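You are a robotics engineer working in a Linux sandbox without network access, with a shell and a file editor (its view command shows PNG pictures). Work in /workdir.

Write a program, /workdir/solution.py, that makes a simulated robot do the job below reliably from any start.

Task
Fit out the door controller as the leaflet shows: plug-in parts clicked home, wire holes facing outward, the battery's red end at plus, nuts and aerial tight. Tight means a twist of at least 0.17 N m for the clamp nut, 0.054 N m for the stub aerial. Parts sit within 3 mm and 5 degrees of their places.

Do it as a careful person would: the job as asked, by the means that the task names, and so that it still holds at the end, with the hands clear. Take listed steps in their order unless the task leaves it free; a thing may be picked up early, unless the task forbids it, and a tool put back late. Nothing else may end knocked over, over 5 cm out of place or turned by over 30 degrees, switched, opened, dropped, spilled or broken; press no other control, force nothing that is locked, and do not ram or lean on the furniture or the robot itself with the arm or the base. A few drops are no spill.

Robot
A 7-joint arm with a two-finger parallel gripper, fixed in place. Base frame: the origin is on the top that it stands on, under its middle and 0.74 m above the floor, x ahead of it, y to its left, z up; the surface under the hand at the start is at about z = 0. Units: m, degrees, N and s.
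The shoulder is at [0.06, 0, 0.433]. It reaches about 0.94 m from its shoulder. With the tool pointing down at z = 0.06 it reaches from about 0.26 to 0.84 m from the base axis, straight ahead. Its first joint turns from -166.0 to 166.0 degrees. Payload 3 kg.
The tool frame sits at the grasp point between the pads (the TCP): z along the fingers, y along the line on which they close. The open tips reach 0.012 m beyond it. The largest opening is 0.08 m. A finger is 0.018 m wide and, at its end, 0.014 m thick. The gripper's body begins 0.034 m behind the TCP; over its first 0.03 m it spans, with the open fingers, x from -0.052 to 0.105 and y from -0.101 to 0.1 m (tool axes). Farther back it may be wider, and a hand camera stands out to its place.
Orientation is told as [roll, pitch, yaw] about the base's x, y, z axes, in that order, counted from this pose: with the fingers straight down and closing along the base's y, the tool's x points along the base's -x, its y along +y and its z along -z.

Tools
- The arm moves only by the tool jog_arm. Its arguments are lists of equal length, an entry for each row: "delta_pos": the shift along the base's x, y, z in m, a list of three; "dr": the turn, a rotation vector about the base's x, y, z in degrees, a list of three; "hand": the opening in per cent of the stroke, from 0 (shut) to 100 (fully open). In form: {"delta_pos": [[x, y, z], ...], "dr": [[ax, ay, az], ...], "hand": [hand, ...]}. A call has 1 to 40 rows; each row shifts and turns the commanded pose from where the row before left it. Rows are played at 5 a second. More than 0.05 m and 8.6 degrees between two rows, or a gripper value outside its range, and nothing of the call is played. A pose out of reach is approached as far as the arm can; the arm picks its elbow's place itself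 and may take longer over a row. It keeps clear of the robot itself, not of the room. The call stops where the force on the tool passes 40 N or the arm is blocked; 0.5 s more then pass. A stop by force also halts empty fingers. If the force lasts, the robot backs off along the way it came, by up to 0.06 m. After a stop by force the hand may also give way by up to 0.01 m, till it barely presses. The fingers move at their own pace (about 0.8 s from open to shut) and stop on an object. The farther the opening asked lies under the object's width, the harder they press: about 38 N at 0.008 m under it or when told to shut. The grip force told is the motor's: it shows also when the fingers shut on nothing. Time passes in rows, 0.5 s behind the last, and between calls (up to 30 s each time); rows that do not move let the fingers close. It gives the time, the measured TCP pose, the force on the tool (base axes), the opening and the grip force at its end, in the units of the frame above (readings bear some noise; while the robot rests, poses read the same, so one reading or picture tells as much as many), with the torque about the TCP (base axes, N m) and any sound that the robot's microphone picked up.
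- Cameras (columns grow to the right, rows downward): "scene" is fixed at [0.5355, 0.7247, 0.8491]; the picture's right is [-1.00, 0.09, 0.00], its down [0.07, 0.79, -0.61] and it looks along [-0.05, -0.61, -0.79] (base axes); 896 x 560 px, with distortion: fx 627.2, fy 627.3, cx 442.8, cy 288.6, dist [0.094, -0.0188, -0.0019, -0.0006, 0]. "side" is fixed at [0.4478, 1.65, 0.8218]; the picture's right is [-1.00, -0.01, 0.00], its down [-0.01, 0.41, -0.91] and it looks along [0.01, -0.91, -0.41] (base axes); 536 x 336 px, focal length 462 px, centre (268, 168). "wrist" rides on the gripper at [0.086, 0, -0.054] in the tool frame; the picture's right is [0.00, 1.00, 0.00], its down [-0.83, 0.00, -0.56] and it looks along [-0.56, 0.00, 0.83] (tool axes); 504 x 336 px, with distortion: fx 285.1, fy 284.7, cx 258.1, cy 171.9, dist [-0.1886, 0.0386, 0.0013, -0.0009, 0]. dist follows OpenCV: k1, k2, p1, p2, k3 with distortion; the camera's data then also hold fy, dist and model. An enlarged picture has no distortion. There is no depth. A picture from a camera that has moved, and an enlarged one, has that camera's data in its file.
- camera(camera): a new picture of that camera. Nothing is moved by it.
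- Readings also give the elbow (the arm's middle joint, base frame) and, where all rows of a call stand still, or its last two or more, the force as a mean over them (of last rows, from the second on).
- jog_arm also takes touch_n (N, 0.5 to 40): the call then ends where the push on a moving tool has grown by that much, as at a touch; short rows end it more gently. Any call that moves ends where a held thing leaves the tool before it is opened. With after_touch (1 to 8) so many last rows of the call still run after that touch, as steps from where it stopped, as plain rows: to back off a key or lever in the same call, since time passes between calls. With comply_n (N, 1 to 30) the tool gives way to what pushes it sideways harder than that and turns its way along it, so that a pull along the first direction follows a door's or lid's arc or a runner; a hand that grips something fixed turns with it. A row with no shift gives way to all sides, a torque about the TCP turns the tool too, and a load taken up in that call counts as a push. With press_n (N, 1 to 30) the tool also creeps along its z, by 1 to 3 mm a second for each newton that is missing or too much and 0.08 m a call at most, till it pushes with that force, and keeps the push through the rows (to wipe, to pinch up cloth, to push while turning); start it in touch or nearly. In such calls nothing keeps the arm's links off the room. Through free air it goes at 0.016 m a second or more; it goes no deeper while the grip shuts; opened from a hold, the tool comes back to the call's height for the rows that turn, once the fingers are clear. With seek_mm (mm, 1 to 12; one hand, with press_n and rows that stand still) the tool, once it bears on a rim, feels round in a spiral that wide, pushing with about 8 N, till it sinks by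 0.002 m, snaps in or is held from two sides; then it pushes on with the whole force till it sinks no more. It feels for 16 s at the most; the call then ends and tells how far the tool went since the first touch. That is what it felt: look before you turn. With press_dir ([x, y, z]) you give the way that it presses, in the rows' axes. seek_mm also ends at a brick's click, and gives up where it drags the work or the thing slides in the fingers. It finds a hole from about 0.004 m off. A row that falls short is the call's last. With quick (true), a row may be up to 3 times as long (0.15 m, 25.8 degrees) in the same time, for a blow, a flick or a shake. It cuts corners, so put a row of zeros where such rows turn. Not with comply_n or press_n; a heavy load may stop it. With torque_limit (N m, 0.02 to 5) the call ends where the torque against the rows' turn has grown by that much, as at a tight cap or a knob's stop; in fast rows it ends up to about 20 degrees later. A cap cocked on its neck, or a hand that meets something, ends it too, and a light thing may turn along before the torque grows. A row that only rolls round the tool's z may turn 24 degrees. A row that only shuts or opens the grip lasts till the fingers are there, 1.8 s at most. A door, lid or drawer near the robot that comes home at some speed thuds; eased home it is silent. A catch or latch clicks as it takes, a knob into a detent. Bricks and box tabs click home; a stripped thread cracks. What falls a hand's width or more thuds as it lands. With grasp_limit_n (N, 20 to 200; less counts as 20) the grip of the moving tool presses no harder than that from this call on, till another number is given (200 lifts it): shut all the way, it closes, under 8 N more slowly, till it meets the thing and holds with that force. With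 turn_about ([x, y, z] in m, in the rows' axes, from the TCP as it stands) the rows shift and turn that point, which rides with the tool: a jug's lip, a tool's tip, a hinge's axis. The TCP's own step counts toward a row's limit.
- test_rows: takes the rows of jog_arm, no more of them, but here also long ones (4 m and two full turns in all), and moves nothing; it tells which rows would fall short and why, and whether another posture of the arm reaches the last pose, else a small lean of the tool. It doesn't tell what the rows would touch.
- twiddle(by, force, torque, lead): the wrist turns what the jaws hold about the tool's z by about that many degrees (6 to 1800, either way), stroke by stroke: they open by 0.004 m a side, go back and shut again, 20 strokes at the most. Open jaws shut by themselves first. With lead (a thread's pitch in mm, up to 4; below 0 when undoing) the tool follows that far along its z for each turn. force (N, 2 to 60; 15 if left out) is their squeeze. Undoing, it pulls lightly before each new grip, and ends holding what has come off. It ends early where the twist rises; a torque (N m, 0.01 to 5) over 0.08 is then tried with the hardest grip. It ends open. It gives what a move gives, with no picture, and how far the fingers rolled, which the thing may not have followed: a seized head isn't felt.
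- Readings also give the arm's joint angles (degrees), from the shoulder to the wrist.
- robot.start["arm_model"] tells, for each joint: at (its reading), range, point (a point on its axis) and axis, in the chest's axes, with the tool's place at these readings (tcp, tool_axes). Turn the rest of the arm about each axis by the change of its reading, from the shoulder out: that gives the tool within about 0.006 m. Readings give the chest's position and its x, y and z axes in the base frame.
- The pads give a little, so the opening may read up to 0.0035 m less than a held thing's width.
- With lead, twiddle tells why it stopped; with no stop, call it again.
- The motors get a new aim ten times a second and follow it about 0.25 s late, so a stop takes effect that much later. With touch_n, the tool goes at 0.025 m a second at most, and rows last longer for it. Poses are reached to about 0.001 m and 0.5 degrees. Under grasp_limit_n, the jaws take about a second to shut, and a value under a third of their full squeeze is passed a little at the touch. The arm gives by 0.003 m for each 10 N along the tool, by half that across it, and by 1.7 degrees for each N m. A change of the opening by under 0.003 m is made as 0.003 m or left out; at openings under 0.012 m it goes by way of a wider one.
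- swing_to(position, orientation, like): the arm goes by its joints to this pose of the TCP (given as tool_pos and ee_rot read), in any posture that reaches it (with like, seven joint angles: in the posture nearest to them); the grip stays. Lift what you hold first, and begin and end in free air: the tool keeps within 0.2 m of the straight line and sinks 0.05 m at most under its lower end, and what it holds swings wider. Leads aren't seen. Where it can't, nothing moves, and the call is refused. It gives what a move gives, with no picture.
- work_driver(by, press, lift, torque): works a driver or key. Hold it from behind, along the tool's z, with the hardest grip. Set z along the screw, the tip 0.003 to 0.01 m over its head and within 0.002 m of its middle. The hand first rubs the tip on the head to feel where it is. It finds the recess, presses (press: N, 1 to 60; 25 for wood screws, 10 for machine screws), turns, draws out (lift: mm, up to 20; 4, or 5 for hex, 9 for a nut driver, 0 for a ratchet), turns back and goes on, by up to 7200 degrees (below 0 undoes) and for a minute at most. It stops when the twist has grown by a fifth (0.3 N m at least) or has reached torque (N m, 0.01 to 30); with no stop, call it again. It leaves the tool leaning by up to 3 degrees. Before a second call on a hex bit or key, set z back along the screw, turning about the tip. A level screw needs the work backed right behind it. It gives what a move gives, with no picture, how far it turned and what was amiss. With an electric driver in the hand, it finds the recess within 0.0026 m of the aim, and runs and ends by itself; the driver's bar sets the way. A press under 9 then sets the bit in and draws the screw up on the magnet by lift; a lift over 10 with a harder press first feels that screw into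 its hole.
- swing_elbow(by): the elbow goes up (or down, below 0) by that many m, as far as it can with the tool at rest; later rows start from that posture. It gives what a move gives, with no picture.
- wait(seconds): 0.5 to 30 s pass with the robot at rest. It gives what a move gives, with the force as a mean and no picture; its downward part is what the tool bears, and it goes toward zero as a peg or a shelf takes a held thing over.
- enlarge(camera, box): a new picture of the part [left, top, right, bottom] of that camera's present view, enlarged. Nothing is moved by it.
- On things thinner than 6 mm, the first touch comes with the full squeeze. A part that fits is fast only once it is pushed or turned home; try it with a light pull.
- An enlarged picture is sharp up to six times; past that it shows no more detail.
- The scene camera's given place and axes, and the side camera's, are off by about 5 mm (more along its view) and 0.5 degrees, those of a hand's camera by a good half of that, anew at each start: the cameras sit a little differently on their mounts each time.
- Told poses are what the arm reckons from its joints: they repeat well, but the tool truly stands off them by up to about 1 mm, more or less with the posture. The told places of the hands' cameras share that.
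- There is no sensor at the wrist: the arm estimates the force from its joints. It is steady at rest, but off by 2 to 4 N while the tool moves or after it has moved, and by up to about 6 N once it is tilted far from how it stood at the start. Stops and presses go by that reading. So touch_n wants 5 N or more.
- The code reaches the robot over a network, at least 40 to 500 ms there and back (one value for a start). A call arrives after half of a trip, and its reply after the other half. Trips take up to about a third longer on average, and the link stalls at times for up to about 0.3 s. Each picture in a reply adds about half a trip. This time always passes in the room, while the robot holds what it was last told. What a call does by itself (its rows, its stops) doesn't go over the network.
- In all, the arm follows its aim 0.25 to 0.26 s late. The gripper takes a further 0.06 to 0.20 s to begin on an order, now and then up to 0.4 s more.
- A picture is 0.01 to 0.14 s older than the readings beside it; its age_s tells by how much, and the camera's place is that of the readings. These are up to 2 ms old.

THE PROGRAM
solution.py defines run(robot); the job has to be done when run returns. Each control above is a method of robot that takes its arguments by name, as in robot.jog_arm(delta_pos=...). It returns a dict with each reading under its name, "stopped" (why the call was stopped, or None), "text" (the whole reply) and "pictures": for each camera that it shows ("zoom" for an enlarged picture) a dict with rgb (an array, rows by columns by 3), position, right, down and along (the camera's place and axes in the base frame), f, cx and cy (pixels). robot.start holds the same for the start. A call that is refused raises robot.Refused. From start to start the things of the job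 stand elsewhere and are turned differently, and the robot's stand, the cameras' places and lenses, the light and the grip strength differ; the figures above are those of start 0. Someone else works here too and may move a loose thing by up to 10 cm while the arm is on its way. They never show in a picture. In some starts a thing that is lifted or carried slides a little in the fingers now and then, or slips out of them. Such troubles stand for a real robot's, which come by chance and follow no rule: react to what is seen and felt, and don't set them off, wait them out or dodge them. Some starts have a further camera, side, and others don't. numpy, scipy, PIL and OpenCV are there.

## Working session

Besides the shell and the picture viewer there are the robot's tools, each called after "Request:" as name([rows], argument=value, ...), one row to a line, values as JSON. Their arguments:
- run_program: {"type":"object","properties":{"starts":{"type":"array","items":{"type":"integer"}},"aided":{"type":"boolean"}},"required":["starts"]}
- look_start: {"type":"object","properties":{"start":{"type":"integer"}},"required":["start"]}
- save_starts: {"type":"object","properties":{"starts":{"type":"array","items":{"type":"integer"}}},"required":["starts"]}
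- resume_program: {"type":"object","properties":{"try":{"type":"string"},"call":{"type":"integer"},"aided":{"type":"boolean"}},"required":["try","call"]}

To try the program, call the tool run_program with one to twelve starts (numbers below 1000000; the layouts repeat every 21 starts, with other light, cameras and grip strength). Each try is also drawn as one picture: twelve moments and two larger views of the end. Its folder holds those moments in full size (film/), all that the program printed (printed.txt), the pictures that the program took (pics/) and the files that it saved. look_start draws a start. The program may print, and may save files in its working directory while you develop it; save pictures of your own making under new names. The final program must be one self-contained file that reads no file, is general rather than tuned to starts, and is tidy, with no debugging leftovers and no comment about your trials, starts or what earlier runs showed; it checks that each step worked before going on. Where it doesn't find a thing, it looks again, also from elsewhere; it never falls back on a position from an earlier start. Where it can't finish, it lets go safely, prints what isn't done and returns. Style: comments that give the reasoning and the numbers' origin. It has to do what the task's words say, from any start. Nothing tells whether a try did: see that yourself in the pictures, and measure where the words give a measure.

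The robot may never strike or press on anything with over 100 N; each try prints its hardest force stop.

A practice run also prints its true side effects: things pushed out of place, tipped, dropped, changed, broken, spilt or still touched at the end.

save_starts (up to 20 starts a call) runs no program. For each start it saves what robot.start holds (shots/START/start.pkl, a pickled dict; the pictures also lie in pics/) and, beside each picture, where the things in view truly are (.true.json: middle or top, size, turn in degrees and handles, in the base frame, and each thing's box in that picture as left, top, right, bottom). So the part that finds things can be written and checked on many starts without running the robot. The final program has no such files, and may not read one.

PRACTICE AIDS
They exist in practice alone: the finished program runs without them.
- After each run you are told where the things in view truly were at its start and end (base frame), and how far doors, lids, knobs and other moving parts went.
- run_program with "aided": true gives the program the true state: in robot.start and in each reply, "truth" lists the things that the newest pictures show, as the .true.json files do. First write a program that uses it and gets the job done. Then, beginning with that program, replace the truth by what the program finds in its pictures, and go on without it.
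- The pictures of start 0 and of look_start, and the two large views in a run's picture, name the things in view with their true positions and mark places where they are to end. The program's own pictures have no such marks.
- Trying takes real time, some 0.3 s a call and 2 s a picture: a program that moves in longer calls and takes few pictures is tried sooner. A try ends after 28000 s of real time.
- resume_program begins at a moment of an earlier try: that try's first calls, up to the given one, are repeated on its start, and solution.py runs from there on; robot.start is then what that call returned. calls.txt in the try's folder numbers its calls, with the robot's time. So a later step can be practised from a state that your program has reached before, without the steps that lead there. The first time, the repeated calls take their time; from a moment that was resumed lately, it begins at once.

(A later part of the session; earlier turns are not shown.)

```bash
cd /workdir && cat src/k_plan.py dbg.py
```

```text
# ---------------------------------------------------------------- choosing grasps

# The pad's face in the tool's x and z: its middle and half its size.
PAD_MIDDLE, PAD_HALF = 3 * MM, 8.75 * MM
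# How much wider than the part the jaws stand: to take it, and to let go of it between neighbours.
TAKING, LEAVING = 0.008, 0.004
STEEPEST = 62  # degrees; with more lean the hand would meet the table before the fingers do


class Grasps:
    """All ways to hold a kind of part: TCP poses in its frame, turned in steps of 5 degrees about the closing axis."""

    def __init__(self, kind):
        rows = []
        for group, ((axis, block), sign, angle) in enumerate(itertools.product(kind.grips, (1, -1), range(0, 360, 5))):
            size, centre = np.r_[block[:2], block[3] - block[2]] * MM, Z * np.mean(block[2:]) * MM
            side = np.cross(Z, axis)
            along = turn(axis, angle) @ -Z
            R = np.c_[np.cross(sign * axis, along), sign * axis, along]
            extents = abs(size @ side), size[2]
            face = np.array([u * extents[0] * side + v * extents[1] * Z for u, v in itertools.product(np.linspace(-0.45, 0.45, 10), repeat=2)])
            # The pads may sit off the face's middle, towards the hand, to keep the finger tips off the ground.
            offsets = []
            for direction, extent in zip((side, Z), extents):
                steps = np.arange(0, extent / 2 + 1.4 * PAD_HALF, np.clip(extent / 7, MM, 6 * MM))
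                square = abs(along @ direction) < 0.2
                offsets.append(np.outer(np.r_[steps, -steps[1:]] if square else -np.sign(along @ direction) * steps, direction))
            pads = (offsets[0][:, None] + offsets[1]).reshape(-1, 3)
            touched = (np.abs((face - pads[:, None]) @ R[:, ::2]) < PAD_HALF).all(-1)
            area = extents[0] * extents[1] / (170 * MM ** 2)
            share = np.minimum(touched.mean(1) * max(area, 1), 1)
            # A grip far from the middle lets the part's weight, or the push into its seat, turn it between the pads.
            lever = touched @ face / np.maximum(touched.sum(1), 1)[:, None]
            lever = np.abs(lever @ side) + 0.3 * np.abs(lever[:, 2])
            palm = (kind.shape.corners @ along).min() - (centre + pads) @ along + PAD_MIDDLE > -0.028
            cost = 0.8 * (1 - share) ** 2 + 25 * lever + 0.3 * max(1 - area, 0)
            for k in np.flatnonzero((share > 0.2) & palm):
                rows.append((pose(centre + pads[k] - PAD_MIDDLE * along, R), size @ axis, group, cost[k]))
        self.T, self.width, self.group, self.cost = (np.array(column) for column in zip(*rows))


grasps = functools.cache(Grasps)


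def spread(width, slack):
    """The opening round a part. Under 12 mm the jaws would go by way of a wider one."""
    return max(width + slack, 0.013)


def crowding(room, T, width, opening, shut_room=None):
    """A cost for each TCP pose: zero with plenty of room round hand and fingers, infinite where they would touch."""
    cost = np.full(len(T), np.inf)
    i = np.flatnonzero(room.gap(T, np.vstack([fingers(opening, FINGER.corners), HAND_OUTLINE]), 1) > 0.0007)
    i = i[room.gap(T[i], fingers(opening, FINGER_SKIN), 1) > 0.0007]
    i = i[(shut_room or room).gap(T[i], fingers(width, FINGER_SKIN[FINGER_SKIN[:, 1] < 3 * MM]), 0) > 0.0005]
    body = room.gap(T[i], HAND_SKIN, 5)
    i, body = i[body > 0.0025], body[body > 0.0025]
    tips = room.gap(T[i], fingers(opening, FINGER_SKIN[FINGER_SKIN[:, 2] > -0.012]), 3)
    cost[i] = 0.3 * np.clip(1 - tips / 0.003, 0, 1) + 0.5 * np.clip(1 - body / 0.012, 0, 1) ** 2
    return cost


def fit(room, ways, T, slack, allowed=True, shut_room=None, reach=True):
    """The cost of each grasp on a part at T (one pose, or one for each grasp)."""
    hands = T @ ways.T
    cost = np.full(len(hands), np.inf, np.float32)
    usable = allowed & (hands[:, 2, 2] < -np.cos(np.radians(STEEPEST))) & (np.abs(hands[:, 2, 1]) < 0.4)
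    for width in np.unique(ways.width[usable]):
        i = np.flatnonzero(usable & (ways.width == width))
        cost[i] = crowding(room, hands[i], width, spread(width, slack), shut_room)
    i = np.flatnonzero(np.isfinite(cost))
    if reach and len(i):
        # Grasps of one attitude lie within a few mm of each other, so the arm is tried for the farthest of them.
        i = i[np.argsort(-np.linalg.norm(hands[i, :3, 3] - room.joints.shoulder, axis=1))]
        _, first, member = np.unique(ways.group[i], return_index=True, return_inverse=True)
        cost[i] += room.reach(hands[i[first]])[1][member]
    return cost


def tipped(kind, ways, T, degrees):
    """For each grasp, the part's pose when it is set down short of T by a tilt that spares the hand as much lean."""
    hands = T @ ways.T
    axes = hands[:, :3, 1] * np.sign(hands[:, 2, :1])
    poses = np.tile(T, (len(hands), 1, 1))
    poses[:, :3, :3] = Rotation.from_rotvec(np.radians(degrees) * axes).as_matrix() @ T[:3, :3]
    poses[:, :3, 3] = apply(T, kind.shape.middle) - poses[:, :3, :3] @ kind.shape.middle
    return grounded(kind.shape, poses, apply(T, kind.shape.corners)[:, 2].min())


class Stage:
    """A way to lay a part down on open ground, and what each grasp costs there to put it and to take it."""

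    # A part that is let go up to 10 degrees short of its rest falls into it; the narrowest, a plug's nose, tips at 14.
    TILTS = np.array([0, 5, 10])

    def __init__(self, kind, T, guess=None):
        self.kind, self.T, self.sure = kind, T, False
        if guess:
            self.put, self.take = guess.put, guess.take

    def work_out(self, room, allowed=True, reach=True):
        ways = grasps(self.kind)
        self.take = fit(room, ways, self.T, TAKING, allowed, reach=reach)
        leaning = allowed & ((self.T @ ways.T)[:, 2, 2] > -0.87)
        puts = [self.take] + [fit(room, ways, tipped(self.kind, ways, self.T, tilt), TAKING, leaning, reach=reach) + 0.003 * tilt ** 2 for tilt in self.TILTS[1:]]
        self.put, self.tilt, self.sure = np.min(puts, 0), self.TILTS[np.argmin(puts, 0)], reach
        if not reach:
            # Until the arm has been tried on it, a stage is taken to cost a little more than a good one does.
            self.put, self.take = self.put + 0.3, self.take + 0.3
        return self


@functools.cache
def open_stages(kind):
    """The part's rests on an empty table. A fuse or card on its blades is no rest."""
    empty = Room(None, (0, 0))
    rests = [up for up in kind.rests if up[2] < 1 or kind not in (RED_FUSE, PURPLE_FUSE, CARD)]
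    return [Stage(kind, grounded(kind.shape, pose(-upright(up) @ kind.shape.middle, upright(up)), 0)).work_out(empty, reach=False) for up in rests]


def variants(kind, T):
    """The poses that describe the same part; for a round one, starting from that with its x level."""
    if kind.same is ALL_ROUND and abs(T[2, 2]) < 0.998:
        T = T @ pose(R=turn(Z, -np.degrees(np.arctan2(T[2, 0], T[2, 1]))))
    return [T @ S for S in kind.same]


def seat_costs(kind, room, seat):
    """The cost of each grasp for the move into the seat, for each of the poses in which the part fits it."""
    ways = grasps(kind)
    lean = np.degrees(np.arccos(np.abs(ways.T[:, 2, 2]).clip(0, 1)))
    if kind.fixing == 'screw':
        # The wrist turns about the tool's own axis, so that has to be the thread's.
        allowed = (lean < 1) & (np.hypot(ways.T[:, 0, 3], ways.T[:, 1, 3]) < 0.1 * MM)
    else:
        allowed = lean < (STEEPEST if kind.fixing == 'click' else 21)
    seats = [seat @ S for S in kind.same]
    return seats, np.array([fit(room, ways, T, LEAVING, allowed) + lean / 70 for T in seats], np.float32)


# hand is the TCP pose at which the jaws shut, from `opening` to about `width`; grasp is that pose in the part's frame.
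# goal is the part's next pose, in its seat if `seats`; it is None where the part is only to be brought into the open.
Move = collections.namedtuple('Move', 'hand width opening grasp goal seats')


def reluctance(hands, shunned):
    """A cost for being like one of the TCP poses that have failed before."""
    return sum((0.7 * (np.abs(hands - hand) < [0.2, 0.2, 0.2, 0.012]).all((1, 2)) for hand in shunned), np.zeros(len(hands)))


def plan(part, room, room_with, seat, spots, shunned, stops_left):
    """The first move of the cheapest way to take a part to its seat, laying it down at most `stops_left` times; or None."""
    kind, ways = part.kind, grasps(part.kind)
    seats, into = seat_costs(kind, room, seat)
    into += [reluctance(T @ ways.T, shunned) for T in seats]
    starts = variants(kind, part.T)
    out = np.array([fit(room_with, ways, T, TAKING, shut_room=room) + reluctance(T @ ways.T, shunned) for T in starts])
    stages = [Stage(kind, pose(spot, turn(Z, yaw)) @ stage.T, stage) for spot in spots for yaw in range(0, 360, 30) for stage in open_stages(kind)]
    own, seated = (ways.cost + 1).astype(np.float32), into.min(0)
    for _ in range(60):
        put, take = np.array([stage.put for stage in stages]), np.array([stage.take for stage in stages])
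        # held[n][g] is the cost from holding the part by grasp g to its seat with at most n stops, lying[n][k] from stage k.
        held, lying = [seated], []
        for _ in range(stops_left):
            lying.append((take + (own + held[-1])).min(1))
            held.append(np.minimum(seated, (put + lying[-1][:, None]).min(0)))
        total = out + own + held[-1]
        if not np.isfinite(total.min()):
            return None
        start, first = np.unravel_index(total.argmin(), total.shape)
        g, stops = first, []
        for n in reversed(range(stops_left)):
            if held[n + 1][g] >= seated[g]:
                break
            stops.append(stages[(put[:, g] + lying[n]).argmin()])
            g = (stops[-1].take + own + held[n]).argmin()
        doubtful = [stage for stage in stops if not stage.sure]
        if not doubtful:
            goal = tipped(kind, ways, stops[0].T, stops[0].tilt[first])[first] if stops else seats[into[:, first].argmin()]
            width, grasp = ways.width[first], ways.T[first]
            return Move(starts[start] @ grasp, width, spread(width, TAKING), grasp, goal, not stops)
        stage = doubtful[0].work_out(room, np.isfinite(doubtful[0].put))
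        stage.put += reluctance(stage.T @ ways.T, shunned)
    return None


def snatch(part, room, room_with, shunned):
    """A move that only gets a part out of a tight place, the hand turned and tilted in any way that fits in there; or None.

    The pads need not meet its faces squarely: they turn it to themselves, or hold it by two corners.
    """
    shape = part.kind.shape
    points = apply(part.T, np.vstack([piece.rim(max(shape.radius / 9, 1.5 * MM)) for piece in shape.pieces])) - part.middle
    offsets = np.linspace(-1, 1, 9) * max(shape.radius - 0.008, 0.009)
    backs = np.array([-1.5, 0, 1, 2, 3, 4, 5, 6, 7, 8, 9, 10, 12, 14]) * MM + max(points[:, 2].max() - 0.012, 0)
    rows = []
    for yaw, lean, roll in itertools.product(range(0, 360, 10), (0, 15, 30, 45, -15, -30), (0, 10, -10, 20, -20)):
        R = spin(2, yaw) @ spin(1, lean) @ spin(0, roll) @ DOWN
        x, y, z = (points @ R).T
        # The part's extent between the fingers, for each place of the pads and for their last few mm left out.
        beside, beyond = np.abs(x - offsets[:, None]) - PAD_HALF, z + backs[:, None] - PAD_HALF
        sides = []
        for rim, tip in ((-MM, -MM), (1.5 * MM, 2 * MM), (0, 5 * MM)):
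            inside = (beside[:, None] < -rim) & (beyond < -tip)
            sides.append([np.where(inside, s * y, -1).max(-1) for s in (1, -1)])
        width, firm, deep = np.sum(sides, 1).clip(0)
        askew = np.degrees(np.arccos(np.abs(R[:, 1] @ part.T[:3, :3]).max()))
        # Where the part is widest at the pads' very rim, the squeeze tends to drive it out; a long one swings wide as it turns.
        cost = (150 * (width - firm) + 0.5 * (1 - deep / np.maximum(width, MM)) + 20 * (np.abs(offsets)[:, None] + np.abs(backs))
                + askew * shape.radius + abs(lean) / 200 + abs(roll) / 50)
        for i, j in zip(*np.nonzero((firm > 0.7 * width) & (firm > 0.004) & (width < 0.06))):
            middle = (sides[0][0][i, j] - sides[0][1][i, j]) / 2
            rows.append((cost[i, j], width[i, j], *(R @ [offsets[i], middle, -backs[j] - PAD_MIDDLE]), *R.ravel()))
    rows = np.array(sorted(rows)).reshape(-1, 14)
    hands = np.tile(pose(), (len(rows), 1, 1))
    hands[:, :3, 3], hands[:, :3, :3] = part.middle + rows[:, 2:5], rows[:, 5:].reshape(-1, 3, 3)
    own, widths = rows[:, 0] + reluctance(hands, shunned), np.round(rows[:, 1] / 0.002) * 0.002
    best, least = None, np.inf
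    for first in range(0, len(rows), 3000):
        chunk = first + np.flatnonzero(own[first:first + 3000] < least)
        for width, slack in itertools.product(np.unique(widths[chunk]), (0.016, 0.01, 0.006)):
            i = chunk[widths[chunk] == width]
            cost = own[i] + crowding(room_with, hands[i], 0.7 * width, spread(width, slack), room) + 0.15 * (slack < TAKING)
            i, cost = i[cost < least], cost[cost < least]
            if len(i):
                cost += room.reach(hands[i])[1]
                if cost.min() < least:
                    hand, least = hands[i[cost.argmin()]], cost.min()
                    best = Move(hand, width, spread(width, slack), inv(part.T) @ hand, None, False)
    return best


# ======== development only: logging wrappers
import pickle,time,os
_out=open('out.txt','w');_t0=time.time();_S={'n':0,'t':0,'img':0}
np.set_printoptions(precision=2,suppress=True,linewidth=200)
def P(*x): print(_S['n'],round(_S['t']),*x,file=_out,flush=True)
U6=np.array([1e3,1e3,1e3,57.3,57.3,57.3])
def _pack(v): return dict(jpg=cv2.imencode('.png',v.rgb)[1],f=v.f,c=v.centre,T=v.T,told=v.told,bl=[b[1] for b in v.blockers])
def _draw(view,shape,T,bl=()):
    im=(255*(view.rgb/255.)**.7).astype(np.uint8)[:,:,::-1].copy();i=shape.visible(T,view,bl)
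    a=view.project(apply(T,shape.points[i]-shape.strokes[i]*.25));b=view.project(apply(T,shape.points[i]+shape.strokes[i]*.25))
    for p,q in zip((a*16).astype(int).tolist(),(b*16).astype(int).tolist()): cv2.line(im,p,q,(255,0,255),1,cv2.LINE_AA,4)
    return im
_tf=open('truth.txt','w')
def _truth(r):
    try:
        t=r.get('truth') or [];t=t['things'] if isinstance(t,dict) else t;key=_S.get('kind','? ?').split()
        for x in t:
            if key[0] in x['name'] and key[-1] in x['name']: print(_S['n'],x['name'],x.get('centre'),x.get('yaw'),x.get('tilt'),x.get('foot_top_z'),file=_tf,flush=True)
    except Exception as e: print(repr(e),file=_tf)
def _save(tag,im,obj=None):
    _S['img']+=1;n=f"d{_S['img']:03d}_{tag}".replace(' ','_');cv2.imwrite(n+'.jpg',im)
    if obj is not None: pickle.dump(obj,open(n+'.pkl','wb'))
    return n[:4]
class _Robot:
    def __init__(s,r): s.r=r;s.start=r.start;s.Refused=r.Refused;s.calls=open('texts.txt','w')
    def __getattr__(s,k):
        f=getattr(s.r,k)
        def g(**a):
            _S['n']+=1
            try: r=f(**a)
            except s.Refused as e: P('  REFUSED',k,str(e)[:150],'from',_S.get('q'),a if k=='swing_to' else '');raise
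            _S['t']=r.get('time_s',_S['t']);_S['q']=r.get('joint angles');o={x:y for x,y in a.items() if x not in('delta_pos','dr','hand','position','orientation','like','box','camera')}
            if k=='enlarge': _truth(r)
            else:
                print(_S['n'],k,o,np.sum(a.get('delta_pos',[[0]]),0)*1e3,a.get('hand',[''])[-1],r['text'].replace('\n',' | '),file=s.calls,flush=True)
                extra={x:y for x,y in r.items() if x not in('stopped','text','time_s','tool_pos','ee_rot','ft_force','ft_torque','opening','finger_force','joint angles','elbow','pictures','chest position','chest axes','truth','stops so far','mean force') and not x.startswith(('joints allow','stopped in'))}
                if o or r.get('stopped') or extra: P('   ',k[:3],o,(np.sum(a.get('delta_pos',[[0]]),0)*1e3).round(1),'z',round(r['tool_pos'][2]*1e3,1),'F',r['ft_force'],'o',round(r['opening']*1e3,1),str(r.get('stopped') or '')[:60],str(extra or '')[:200])
            return r
        return g
def _wrap(owner,name,after):
    f=owner[name] if isinstance(owner,dict) else getattr(owner,name)
    def g(*a,**k):
        t=time.process_time()
        try: r=f(*a,**k)
        except Trouble as e: P('TROUBLE in',name,e);raise
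        if after: after(r,time.process_time()-t,*a,**k)
        return r
    owner.__setitem__(name,g) if isinstance(owner,dict) else setattr(owner,name,g)
_G=globals()
def _a(r,dt,kind,views,white,things,seeds,shifts):
    n=_save('study_'+kind.name,np.hstack([_draw(v,kind.shape,r[0],things)[:,86:418] for v in views]),dict(kind=kind.name,views=[_pack(v) for v in views],T=r[0],white=white,seed=seeds[0],shifts=shifts))
    P('  interpret',n,kind.name,len(views),'score',round(float(r[1])),'lead',round(min(float(r[2]),999)),r[3],(apply(r[0],kind.shape.middle)*1e3).round(1),'up',r[0][2,:3],round(dt,1))
_wrap(_G,'interpret',_a)
def _a(r,dt,shape,T,views,sigmas,prior=None,blockers=()):
    who=__import__('sys')._getframe(2).f_code.co_name
    if who in('interpret','calibrate','find_leaflet'): return
    if who=='interpret': return
    n=_save(who,np.hstack([_draw(v,shape,r[0],blockers) for v in views]),dict(views=[_pack(v) for v in views],T=T,R=r[0],prior=prior))
    d=difference(r[0],T);c=apply(T,shape.middle) if shape is not CHASSIS else views[0].on_level(views[0].size/2,.025)
    d[:3]=apply(r[0]@inv(T),c)-c;P('  ',who,n,(d*U6).round(1))
_wrap(_G,'refine',_a)
_judge=judge
def judge(*a):
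    f=_judge(*a)
    def g(U): r=f(U);_S.setdefault('sh',[]).append(r);return r
    return g
_wrap(Job,'look_again',lambda *a:P('     shares',_S.pop('sh')[-1]))
_wrap(_G,'match_board',lambda r,dt,*a:P('match_board',round(r[1],2)))
def _a(r,dt,T,stations,c):
    P('calibrate',len(stations),r[0][:3,3]*1e3,round(np.degrees(np.arctan2(r[0][1,0],r[0][0,0])),2),difference(r[1],pose())*U6,round(dt,1))
    pickle.dump(dict(T=T,stations=[[_pack(v) for v in s] for s in stations],r=r),open('cal.pkl','wb'))
_wrap(_G,'calibrate',_a)
def _a(r,dt,part,*a):
    if r is None: return P('PLAN none',part.kind.name,round(dt,1))
    g=r.grasp;lean=lambda H:round(np.degrees(np.arccos(min(-H[2,2],1)))*np.sign(H[2,0]+1e-9))
    P('PLAN',part.kind.name,'up',part.T[2,:3],'width',round(r.width*1e3,1),round(r.opening*1e3),'at',(g[:3,3]*1e3).round(1),'lean',lean(r.hand),'SNATCH' if r.goal is None else (lean(r.goal@g),'SEAT' if r.seats else f'stage {(r.goal[:2,3]*1e3).round()} up {r.goal[2,:3]}'),round(dt,1))
_wrap(_G,'plan',_a);_wrap(_G,'snatch',_a)
_chk=Hold.check
def _check(h):
    T0=h.T;_S['sh']=[];r=_chk(h);d=difference(h.T,T0);c=h.kind.shape.middle;d[:3]=apply(h.T,c)-apply(T0,c)
    P('   CHECK',r,np.array([x[0] for x in _S.pop('sh')]),'moved' if d.any() else '',(d*U6).round(1) if d.any() else '');return r
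Hold.check=_check
_wrap(Arm,'push',lambda r,dt,a,T,f:P('   PUSH',f,'left',round(r*1e3,1),'clicked',a.clicked))
_wrap(Job,'line_up',lambda r,dt,j,seat:P('   LINEUP shift',((r-seat)[:3,3]*1e3).round(1)))
_wrap(Job,'enter',lambda r,dt,j,seat:P('   ENTERED at',((r-seat)[:3,3]*1e3).round(1),'off',(((j.arm.T@j.hold.T)-seat)[:3,3]*1e3).round(1)))
_wrap(Job,'screw',lambda r,dt,j,seat:P('   SCREWED',r))
_wrap(Job,'recover',lambda r,dt,j,t:P('RECOVERED from',t))
_wrap(Bench,'off_seat',lambda r,dt,b,p:P('   off_seat',round(r[0]*1e3,1),round(r[1]*1e3,1),round(r[2],1)) if r[0]<.02 else None)
_wrap(Room,'low_route',lambda r,dt,*a:P('   low_route',None if r is None else len(r),round(dt,1)))
def _state(b): return dict(board=b.board,leaflet=b.leaflet,white=b.white,table=b.table,heap=b.heap,corr=b.arm.correction,parts=[(p.T,p.fitted) for p in b.parts],heights=b.cluttered.heights,centre=b.cluttered.centre)
def _dump(b,name):
    import zlib;open(name,'wb').write(zlib.compress(pickle.dumps(_state(b)),1))
_wrap(Bench,'take_stock',lambda r,dt,b:(P('stock missing',[p.kind.name for p in b.parts if p.T is None],round(dt),'MB',__import__('resource').getrusage(0).ru_maxrss//1024),_dump(b,'stock.pkz')))
_wrap(Bench,'survey',lambda r,dt,b,*a:P('survey',len(r)//4,round(dt)))
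_wrap(Bench,'__init__',lambda r,dt,b,*a:P('bench',round(dt)))
_wrap(Job,'fit',lambda r,dt,j,p:(P('FITTED' if p.fitted else 'FAILED',p.kind.name,'cpu',round(time.process_time()),'real',round(time.time()-_t0)),_dump(j.bench,f'state{j.bench.parts.index(p):02d}.pkz')))
def _a(r,dt,room,q0,q1,load):
    if r is None:
        import zlib;P('   NO ROUTE',_S['n'],q0,q1);open(f"noroute{_S['n']}.pkz",'wb').write(zlib.compress(pickle.dumps((room.centre,room.heights,room.lid,q0,q1,load)),1))
_wrap(Room,'route',_a)
_fit=Job.fit
def _f(j,p): _S['kind']=p.kind.name;return _fit(j,p)
Job.fit=_f
_work=Job.work
def _w(j):
    try: _work(j)
    except Exception: P(__import__('traceback').format_exc());raise
Job.work=_w
for _n in('take','put','seat'): _wrap(Job,_n,None)
_wrap(Bench,'find_again',lambda r,dt,b,p:P('find_again',p.kind.name,r))
_run=run
def run(robot): _run(_Robot(robot))
```

```bash
cd /workdir && grep -h twiddle runs/014_start8/texts.txt | cut -c1-900 | head -6; echo; for s in 1 2 5 8 15 16 17 18; do echo "== $s"; awk '/PLAN /{n=$4" "$5} /PUSH/{printf "%s:%s%s ", $4,$6,($8=="True"?"*":"")} /FITTED|FAILED/{print " <-",$3,$4,$5}' runs/014_start$s/out.txt | cut -c1-200 | grep -v "nut\|aerial\|battery"; done
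```

```text
747 twiddle {'by': 720, 'force': 20, 'torque': 0.26, 'lead': 1.0} [0.]  time_s: 1130.5 | tool_pos: [0.3446, -0.2359, 0.0939] | ee_rot: [0.5, -1.5, -77.7] | ft_force: [0.2, 0.3, 0.9] | mean force: [0.6, 0.38, 1.01] | ft_torque: [-0.08, 0.0, 0.06] | opening: 0.0352 | finger_force: 0.1 | joint angles: [-31.6, 25.6, 1.1, 154.5, 40.3, -1.9, 6.8] | elbow: [0.2411, -0.1091, 0.682] | chest position: [0.0, 0.0002, 0.4329] | chest axes: [[1.0, 0.0, 0.0], [0.0, 1.0, 0.0], [0.0, 0.0, 1.0]] | fingers rolled: 720.0 | strokes: 5
749 twiddle {'by': 720, 'force': 20, 'torque': 0.26, 'lead': 1.0} [0.]  time_s: 1181.3 | tool_pos: [0.3448, -0.2353, 0.0925] | ee_rot: [0.0, 0.7, -78.5] | ft_force: [-0.5, -0.7, -0.2] | mean force: [-0.46, -0.69, -0.16] | ft_torque: [0.19, -0.1, -0.05] | opening: 0.0352 | finger_force: 0.0 | joint angles: [-27.4, 25.6, -2.8, 153.1, 44.0, 2.4, 4.7] | elbow: [0.245, -0.0999, 0.6819] | chest position: [0.0, 0.0002, 0.4329] | chest axes: [[1.0, 0.0, 0.0], [0.0, 1.0, 0.0], [0.0, 0.0, 1.0]] | fingers rolled: 720.0 | strokes: 6
751 twiddle {'by': 720, 'force': 20, 'torque': 0.26, 'lead': 1.0} [0.]  time_s: 1233.0 | tool_pos: [0.3447, -0.2348, 0.0905] | ee_rot: [-0.1, -0.4, -78.7] | ft_force: [0.4, 0.7, 0.8] | mean force: [0.38, 0.96, 0.79] | ft_torque: [-0.07, 0.06, 0.03] | opening: 0.0352 | finger_force: 0.2 | joint angles: [-25.4, 26.5, -3.2, 152.5, 49.3, 1.4, 1.1] | elbow: [0.252, -0.0963, 0.6791] | chest position: [0.0, 0.0002, 0.4329] | chest axes: [[1.0, 0.0, 0.0], [0.0, 1.0, 0.0], [0.0, 0.0, 1.0]] | fingers rolled: 720.0 | strokes: 6
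753 twiddle {'by': 720, 'force': 20, 'torque': 0.26, 'lead': 1.0} [0.]  time_s: 1261.6 | tool_pos: [0.3445, -0.2355, 0.0889] | ee_rot: [0.3, -0.3, -107.3] | ft_force: [0.0, 0.1, 0.4] | mean force: [0.04, -0.01, 0.52] | ft_torque: [-0.05, 0.11, 0.04] | opening: 0.0348 | finger_force: 0.2 | joint angles: [-21.4, 27.3, -6.0, 150.9, 58.5, 2.9, 22.2] | elbow: [0.2601, -0.0881, 0.6761] | chest position: [0.0, 0.0002, 0.4329] | chest axes: [[1.0, 0.0, 0.0], [0.0, 1.0, 0.0], [0.0, 0.0, 1.0]] | fingers rolled: 203.0 | strokes: 4 | stopped: the twist at the wrist rose to the torque asked for
1897 twiddle {'by': 720, 'force': 20, 'torque': 0.085, 'lead': 0.7} [0.]  time_s: 2683.1 | tool_pos: [0.3832, -0.2877, 0.0802] | ee_rot: [1.0, -0.8, -74.9] | ft_force: [-0.4, -0.2, -0.3] | mean force: [-0.22, -0.13, -0.05] | ft_torque: [-0.1, 0.09, 0.16] | opening: 0.0189 | finger_force: 0.1 | joint angles: [-27.7, 31.6, -6.6, 142.9, 39.3, 5.8, 2.6] | elbow: [0.264, -0.1182, 0.659] | chest position: [0.0, 0.0002, 0.4329] | chest axes: [[1.0, 0.0, 0.0], [0.0, 1.0, 0.0], [0.0, 0.0, 1.0]] | fingers rolled: 720.0 | strokes: 5
1899 twiddle {'by': 720, 'force': 20, 'torque': 0.085, 'lead': 0.7} [0.]  time_s: 2723.1 | tool_pos: [0.384, -0.2881, 0.0792] | ee_rot: [-0.1, 0.1, -38.3] | ft_force: [-0.4, -0.5, -0.2] | mean force: [-0.32, -0.38, -0.18] | ft_torque: [0.05, 0.14, 0.14] | opening: 0.0189 | finger_force: 0.0 | joint angles: [-32.4, 31.1, -4.5, 143.7, 23.2, 5.8, -21.0] | elbow: [0.2539, -0.131, 0.6611] | chest position: [0.0, 0.0002, 0.4329] | chest axes: [[1.0, 0.0, 0.0], [0.0, 1.0, 0.0], [0.0, 0.0, 1.0]] | fingers rolled: 343.0 | strokes: 5 | stopped: the twist at the wrist rose to the torque asked for

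== 1
14:1.8*  <- FITTED red fuse
14:1.3*  <- FITTED purple fuse
14:1.6 24:0.3*  <- FITTED grey plug
14:11.0 24:5.3 14:6.9 24:3.6 34:0.4 45:0.1 14:7.4 24:3.1 34:-1.6 45:-2.9 14:-3.9 24:-5.3 34:-5.7 45:-6.1 14:-4.7 24:-6.3 34:-6.4 45:-7.5 14:-4.7 24:-7.9 34:-8.4 45:-8.5 14:-5.0 24:-7.6 34:-7.6 45:-7.7
14:-0.1*  <- FITTED green plug
14:1.1 24:-0.3*  <- FITTED orange plug
14:4.4 24:0.1*  <- FITTED relay cpu
14:5.8 24:-0.2*  <- FITTED relay cpu
14:4.4 24:0.9*  <- FITTED radio module
14:7.8 24:0.8*  <- FITTED speech card
6:9.8* 6:8.5* 6:10.8* 6:9.2* 6:8.5* 6:10.9* 6:10.5* 6:8.4* 6:8.3* 6:10.7* 6:9.3* 6:8.4* 6:10.6* 6:10.3* 6:8.8* 6:8.4* 6:8.6* 6:8.6* 6:10.9* 6:10.9* 6:8.9* 6:11.0* 6:10.9* 6:8.9* 6:8.3* 6:10.1* 6:10.8*
6:8.7* 6:8.5* 6:10.6* 6:10.1* 6:8.4* 6:10.4* 6:10.5* 6:8.4* 6:8.5* 6:10.5* 6:9.6* 6:8.4* 6:10.5* 6:10.5* 6:8.8* 6:9.8* 6:9.3* 6:8.8* 6:10.7* 6:10.5* 6:10.2* 6:8.7* 6:10.4* 6:8.3* 6:9.2* 6:10.3* 6:10.2
== 2
14:6.0 24:0.0*  <- FITTED red fuse
14:3.5 24:0.0*  <- FITTED purple fuse
14:1.0 24:-0.1*  <- FITTED grey plug
14:0.1*  <- FITTED blue plug
14:1.0 24:-0.3*  <- FITTED green plug
14:1.8 24:0.5*  <- FITTED orange plug
14:4.0 24:-0.7*  <- FITTED relay cpu
14:4.7 24:-0.3*  <- FITTED relay cpu
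14:4.2 24:0.6*  <- FITTED radio module
14:8.1 24:4.5 14:4.2 24:4.1 14:4.4 24:4.3 14:4.3 24:4.2 14:4.6 24:4.1 14:4.0 24:3.9 34:3.5 45:3.4 14:4.6 24:4.5 14:3.8 24:4.0 34:3.8 45:3.7 14:3.5 24:3.4 34:3.4 45:3.4 14:4.3 24:4.0 34:4.0 45:4.0 14:4
6:12.6 6:12.6 6:12.8 6:13.1 6:12.3 6:12.4 6:12.5 6:12.4 6:12.5 6:12.7 6:12.6 6:12.2 6:12.3 6:12.6 6:12.4 6:12.3 6:12.7 6:12.8 6:12.5 6:12.3 6:12.5 6:12.6 6:12.2 6:12.5 6:12.7 6:12.3 6:11.9 6:12.6 6:13
 <- FAILED speech card
6:12.6 6:12.6 6:12.5 6:12.8 6:12.0 6:12.1 6:12.6 6:12.2 6:12.4 6:12.5 6:12.5 6:12.1 6:12.3 6:12.3 6:12.1 6:11.7 6:12.0 6:11.5 6:11.5 6:11.4 6:12.1 6:11.7 6:11.6 6:11.9 6:11.7 6:11.7 6:11.3 6:11.8 6:12
== 5
14:2.0*  <- FITTED red fuse
14:3.8 24:0.3*  <- FITTED purple fuse
14:1.6 24:0.4*  <- FITTED grey plug
14:1.2 24:-0.1*  <- FITTED blue plug
14:2.4 24:0.9*  <- FITTED green plug
14:5.7 24:5.6 14:6.9 24:6.8 14:0.7 24:-0.5*  <- FITTED orange plug
14:4.3 24:-0.3*  <- FITTED relay cpu
14:4.6 24:0.6*  <- FITTED relay cpu
14:4.6 24:-0.1*  <- FITTED radio module
14:8.2 24:7.7 14:7.0 24:3.8 34:-0.1*  <- FITTED speech card
6:9.2* 6:9.0* 6:11.2* 6:9.3* 6:11.2* 6:11.2* 6:11.3* 6:9.1* 6:8.7* 6:8.8* 6:8.6* 6:10.5* 6:9.3* 6:8.8* 6:10.5* 6:10.6* 6:8.6* 6:8.3* 6:10.4* 6:10.7* 6:8.8* 6:10.7* 6:10.4* 6:10.1* 6:8.8* 6:11.0* 6:10.
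6:9.3* 6:9.0* 6:9.0* 6:8.7* 6:10.8* 6:10.8* 6:8.5* 6:10.7* 6:10.5* 6:8.5* 6:9.1* 6:10.9* 6:10.8* 6:8.9* 6:10.7* 6:10.4* 6:8.3* 6:8.8* 6:7.9* 6:9.9* 6:7.8* 6:9.8* 6:9.6* 6:7.5* 6:7.0* 6:9.6* 6:8.9* 6:1
== 8
14:-0.3*  <- FITTED red fuse
14:1.7*  <- FITTED purple fuse
14:0.1*  <- FITTED grey plug
14:7.6 24:0.6*  <- FITTED blue plug
14:2.6 24:1.2*  <- FITTED green plug
14:1.4 24:0.1*  <- FITTED orange plug
14:5.1 24:-0.0*  <- FITTED relay cpu
14:4.1 24:0.6*  <- FITTED relay cpu
14:4.7 24:0.9*  <- FITTED radio module
14:6.7 24:-0.7*  <- FITTED speech card
6:10.9* 6:8.7* 6:10.7* 6:9.6* 6:9.9* 6:9.1* 6:8.6* 6:10.6* 6:8.7* 6:8.5* 6:10.7* 6:10.8* 6:8.7* 6:8.6* 6:10.7* 6:10.6* 6:8.6* 6:10.8* 6:10.8* 6:9.1* 6:8.5* 6:8.8* 6:10.6* 6:8.8* 6:9.7* 6:9.8* 6:10.7* 
6:7.6* 6:8.7* 6:9.1* 6:7.8* 6:7.5* 6:7.9* 6:7.8* 6:10.0* 6:7.7* 6:10.1* 6:9.8* 6:8.5* 6:9.4* 6:10.5* 6:8.5* 6:10.6* 6:10.5* 6:10.6* 6:8.0* 6:8.3* 6:9.1* 6:8.5* 6:8.6* 6:8.4* 6:10.6* 6:9.0* 6:8.2* 6:10
== 15
14:4.6 24:0.3*  <- FITTED red fuse
14:1.4*  <- FITTED purple fuse
14:1.2 24:-0.2*  <- FITTED grey plug
14:6.4 24:6.1 14:7.4 24:7.3 14:0.6 24:-0.5*  <- FITTED blue plug
14:6.8 24:-0.2*  <- FITTED green plug
14:6.6 24:6.5 14:7.2 24:7.0 14:0.4 24:0.0 34:-1.2*  <- FITTED orange plug
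 <- FAILED relay cpu
14:4.5 24:-0.0*  <- FITTED relay cpu
14:5.2 24:0.4*  <- FITTED radio module
14:7.0 24:0.0*  <- FITTED speech card
6:13.2* 6:13.2* 6:12.9* 6:12.9* 6:12.9* 6:13.1* 6:13.1* 6:12.9* 6:12.8* 6:13.0* 6:12.8* 6:13.1* 6:12.9* 6:13.1* 6:12.1* 6:12.0* 6:11.9* 6:12.1* 6:12.0* 6:12.0* 6:11.8* 6:12.2* 6:11.8* 6:11.9* 6:11.9* 
 <- FAILED relay cpu
6:12.4* 6:12.3* 6:12.3* 6:12.3* 6:12.2* 6:12.5* 6:12.3* 6:12.2* 6:12.2* 6:12.2* 6:12.4* 6:12.0* 6:12.3* 6:12.2* 6:11.8* 6:11.7* 6:11.5* 6:11.5* 6:11.7* 6:11.1* 6:12.2* 6:12.1* 6:12.2* 6:12.0* 6:12.2* 
== 16
14:3.2 24:0.4*  <- FITTED red fuse
14:3.2 24:0.1*  <- FITTED purple fuse
 <- FAILED grey plug
14:1.9 24:-0.2*  <- FITTED blue plug
14:1.1 24:-1.8*  <- FITTED green plug
14:0.5*  <- FITTED orange plug
14:4.5 24:0.4*  <- FITTED relay cpu
14:4.3 24:-0.0*  <- FITTED relay cpu
14:6.2 24:1.5*  <- FITTED radio module
14:-0.8*  <- FITTED speech card
6:8.6* 6:10.3* 6:8.6* 6:8.7* 6:8.5* 6:10.4* 6:10.1* 6:8.5* 6:8.5* 6:8.7* 6:9.1* 6:8.5* 6:10.2* 6:10.4* 6:9.4* 6:9.3* 6:9.4* 6:9.1* 6:9.3* 6:10.9* 6:10.7* 6:9.3* 6:10.5* 6:9.1* 6:10.3* 6:8.8* 6:10.6* 6
 <- FAILED grey plug
6:9.0* 6:10.1* 6:8.9* 6:9.1* 6:9.1* 6:10.2* 6:9.7* 6:8.6* 6:10.0* 6:8.6* 6:10.0* 6:10.0* 6:9.9* 6:8.7* 6:9.3* 6:10.7* 6:9.3* 6:10.6* 6:9.2* 6:10.5* 6:10.4* 6:9.0* 6:10.4* 6:9.3* 6:9.0* 6:9.1* 6:10.4* 
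== 17
14:3.4 24:-0.4*  <- FITTED red fuse
14:3.9 24:0.4 34:-1.1 45:-0.2 14:6.0 24:5.1 14:6.7 24:5.1 14:5.8 24:3.4 34:2.2 45:1.2 14:2.5 24:1.8 34:1.6 45:1.5 14:0.5 24:0.5 34:0.1 45:0.2 14:3.3 24:3.3 34:3.1 45:2.6 14:5.0 24:-1.6*  <- FITTED pur
14:1.3 24:-0.1*  <- FITTED grey plug
14:1.7 24:0.3*  <- FITTED blue plug
14:0.6*  <- FITTED green plug
14:1.3 24:0.1*  <- FITTED orange plug
14:5.1 24:0.1*  <- FITTED relay cpu
14:4.4 24:0.0*  <- FITTED relay cpu
14:6.2 24:1.1*  <- FITTED radio module
14:6.7 24:4.5 14:4.5 24:4.4 14:4.6 24:4.5 14:4.4 24:4.3 14:4.3 24:4.2 14:4.2 24:4.1 14:5.0 24:4.5 14:4.2 24:4.1 34:3.9 45:3.7 14:3.9 24:3.9 34:3.7 45:3.6 14:3.9 24:3.8 34:3.9 45:3.9 14:4.0 24:4.0 34:3
6:8.3 6:8.7 6:10.6 6:8.2 6:8.6 6:10.4 6:10.5 6:8.3 6:8.3 6:10.5 6:8.4 6:8.3 6:10.4 6:10.3 6:9.5 6:9.4 6:11.0 6:9.3 6:10.8 6:9.0 6:8.7 6:8.4 6:10.6 6:8.9 6:10.3 6:10.5 6:10.2 6:8.3 6:10.3 6:8.3 6:8.2 6
 <- FAILED speech card
6:9.3 6:9.4 6:11.0 6:10.8 6:9.1 6:10.7 6:10.9 6:9.4 6:9.2 6:10.9 6:9.3 6:9.0 6:10.7 6:10.7 6:9.4 6:9.3 6:10.9 6:9.4 6:11.0 6:10.4 6:10.5 6:9.0 6:8.5 6:9.8 6:9.2 6:9.0 6:10.5 6:10.1  <- FAILED clamp nu
== 18
14:4.3 24:0.3*  <- FITTED red fuse
14:2.9 24:0.0*  <- FITTED purple fuse
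14:0.9*  <- FITTED grey plug
14:0.1*  <- FITTED blue plug
14:3.9 24:2.4*  <- FITTED green plug
14:0.9 24:-0.3*  <- FITTED orange plug
14:3.6 24:-0.2*  <- FITTED relay cpu
14:3.7 24:-0.7*  <- FITTED relay cpu
14:5.3 24:0.7*  <- FITTED radio module
14:-1.2*  <- FITTED speech card
6:16.2* 6:16.1* 6:16.2* 6:16.0* 6:16.3* 6:16.1* 6:16.2* 6:16.0* 6:16.0* 6:16.2* 6:16.0* 6:16.1* 6:16.0* 6:16.0* 6:17.2* 6:16.8* 6:16.9* 6:16.7* 6:16.7* 6:16.5* 6:16.7* 6:16.7* 6:16.6* 6:16.5* 6:16.7* 
6:17.0* 6:16.7* 6:16.5* 6:16.5* 6:16.5* 6:16.4* 6:16.3* 6:16.1* 6:16.2* 6:16.0* 6:16.1* 6:15.9* 6:15.4* 6:15.7* 6:16.8* 6:16.4* 6:16.8* 6:16.7* 6:16.5* 6:16.1* 6:16.3* 6:16.3* 6:16.3* 6:16.5* 6:16.4* 
```

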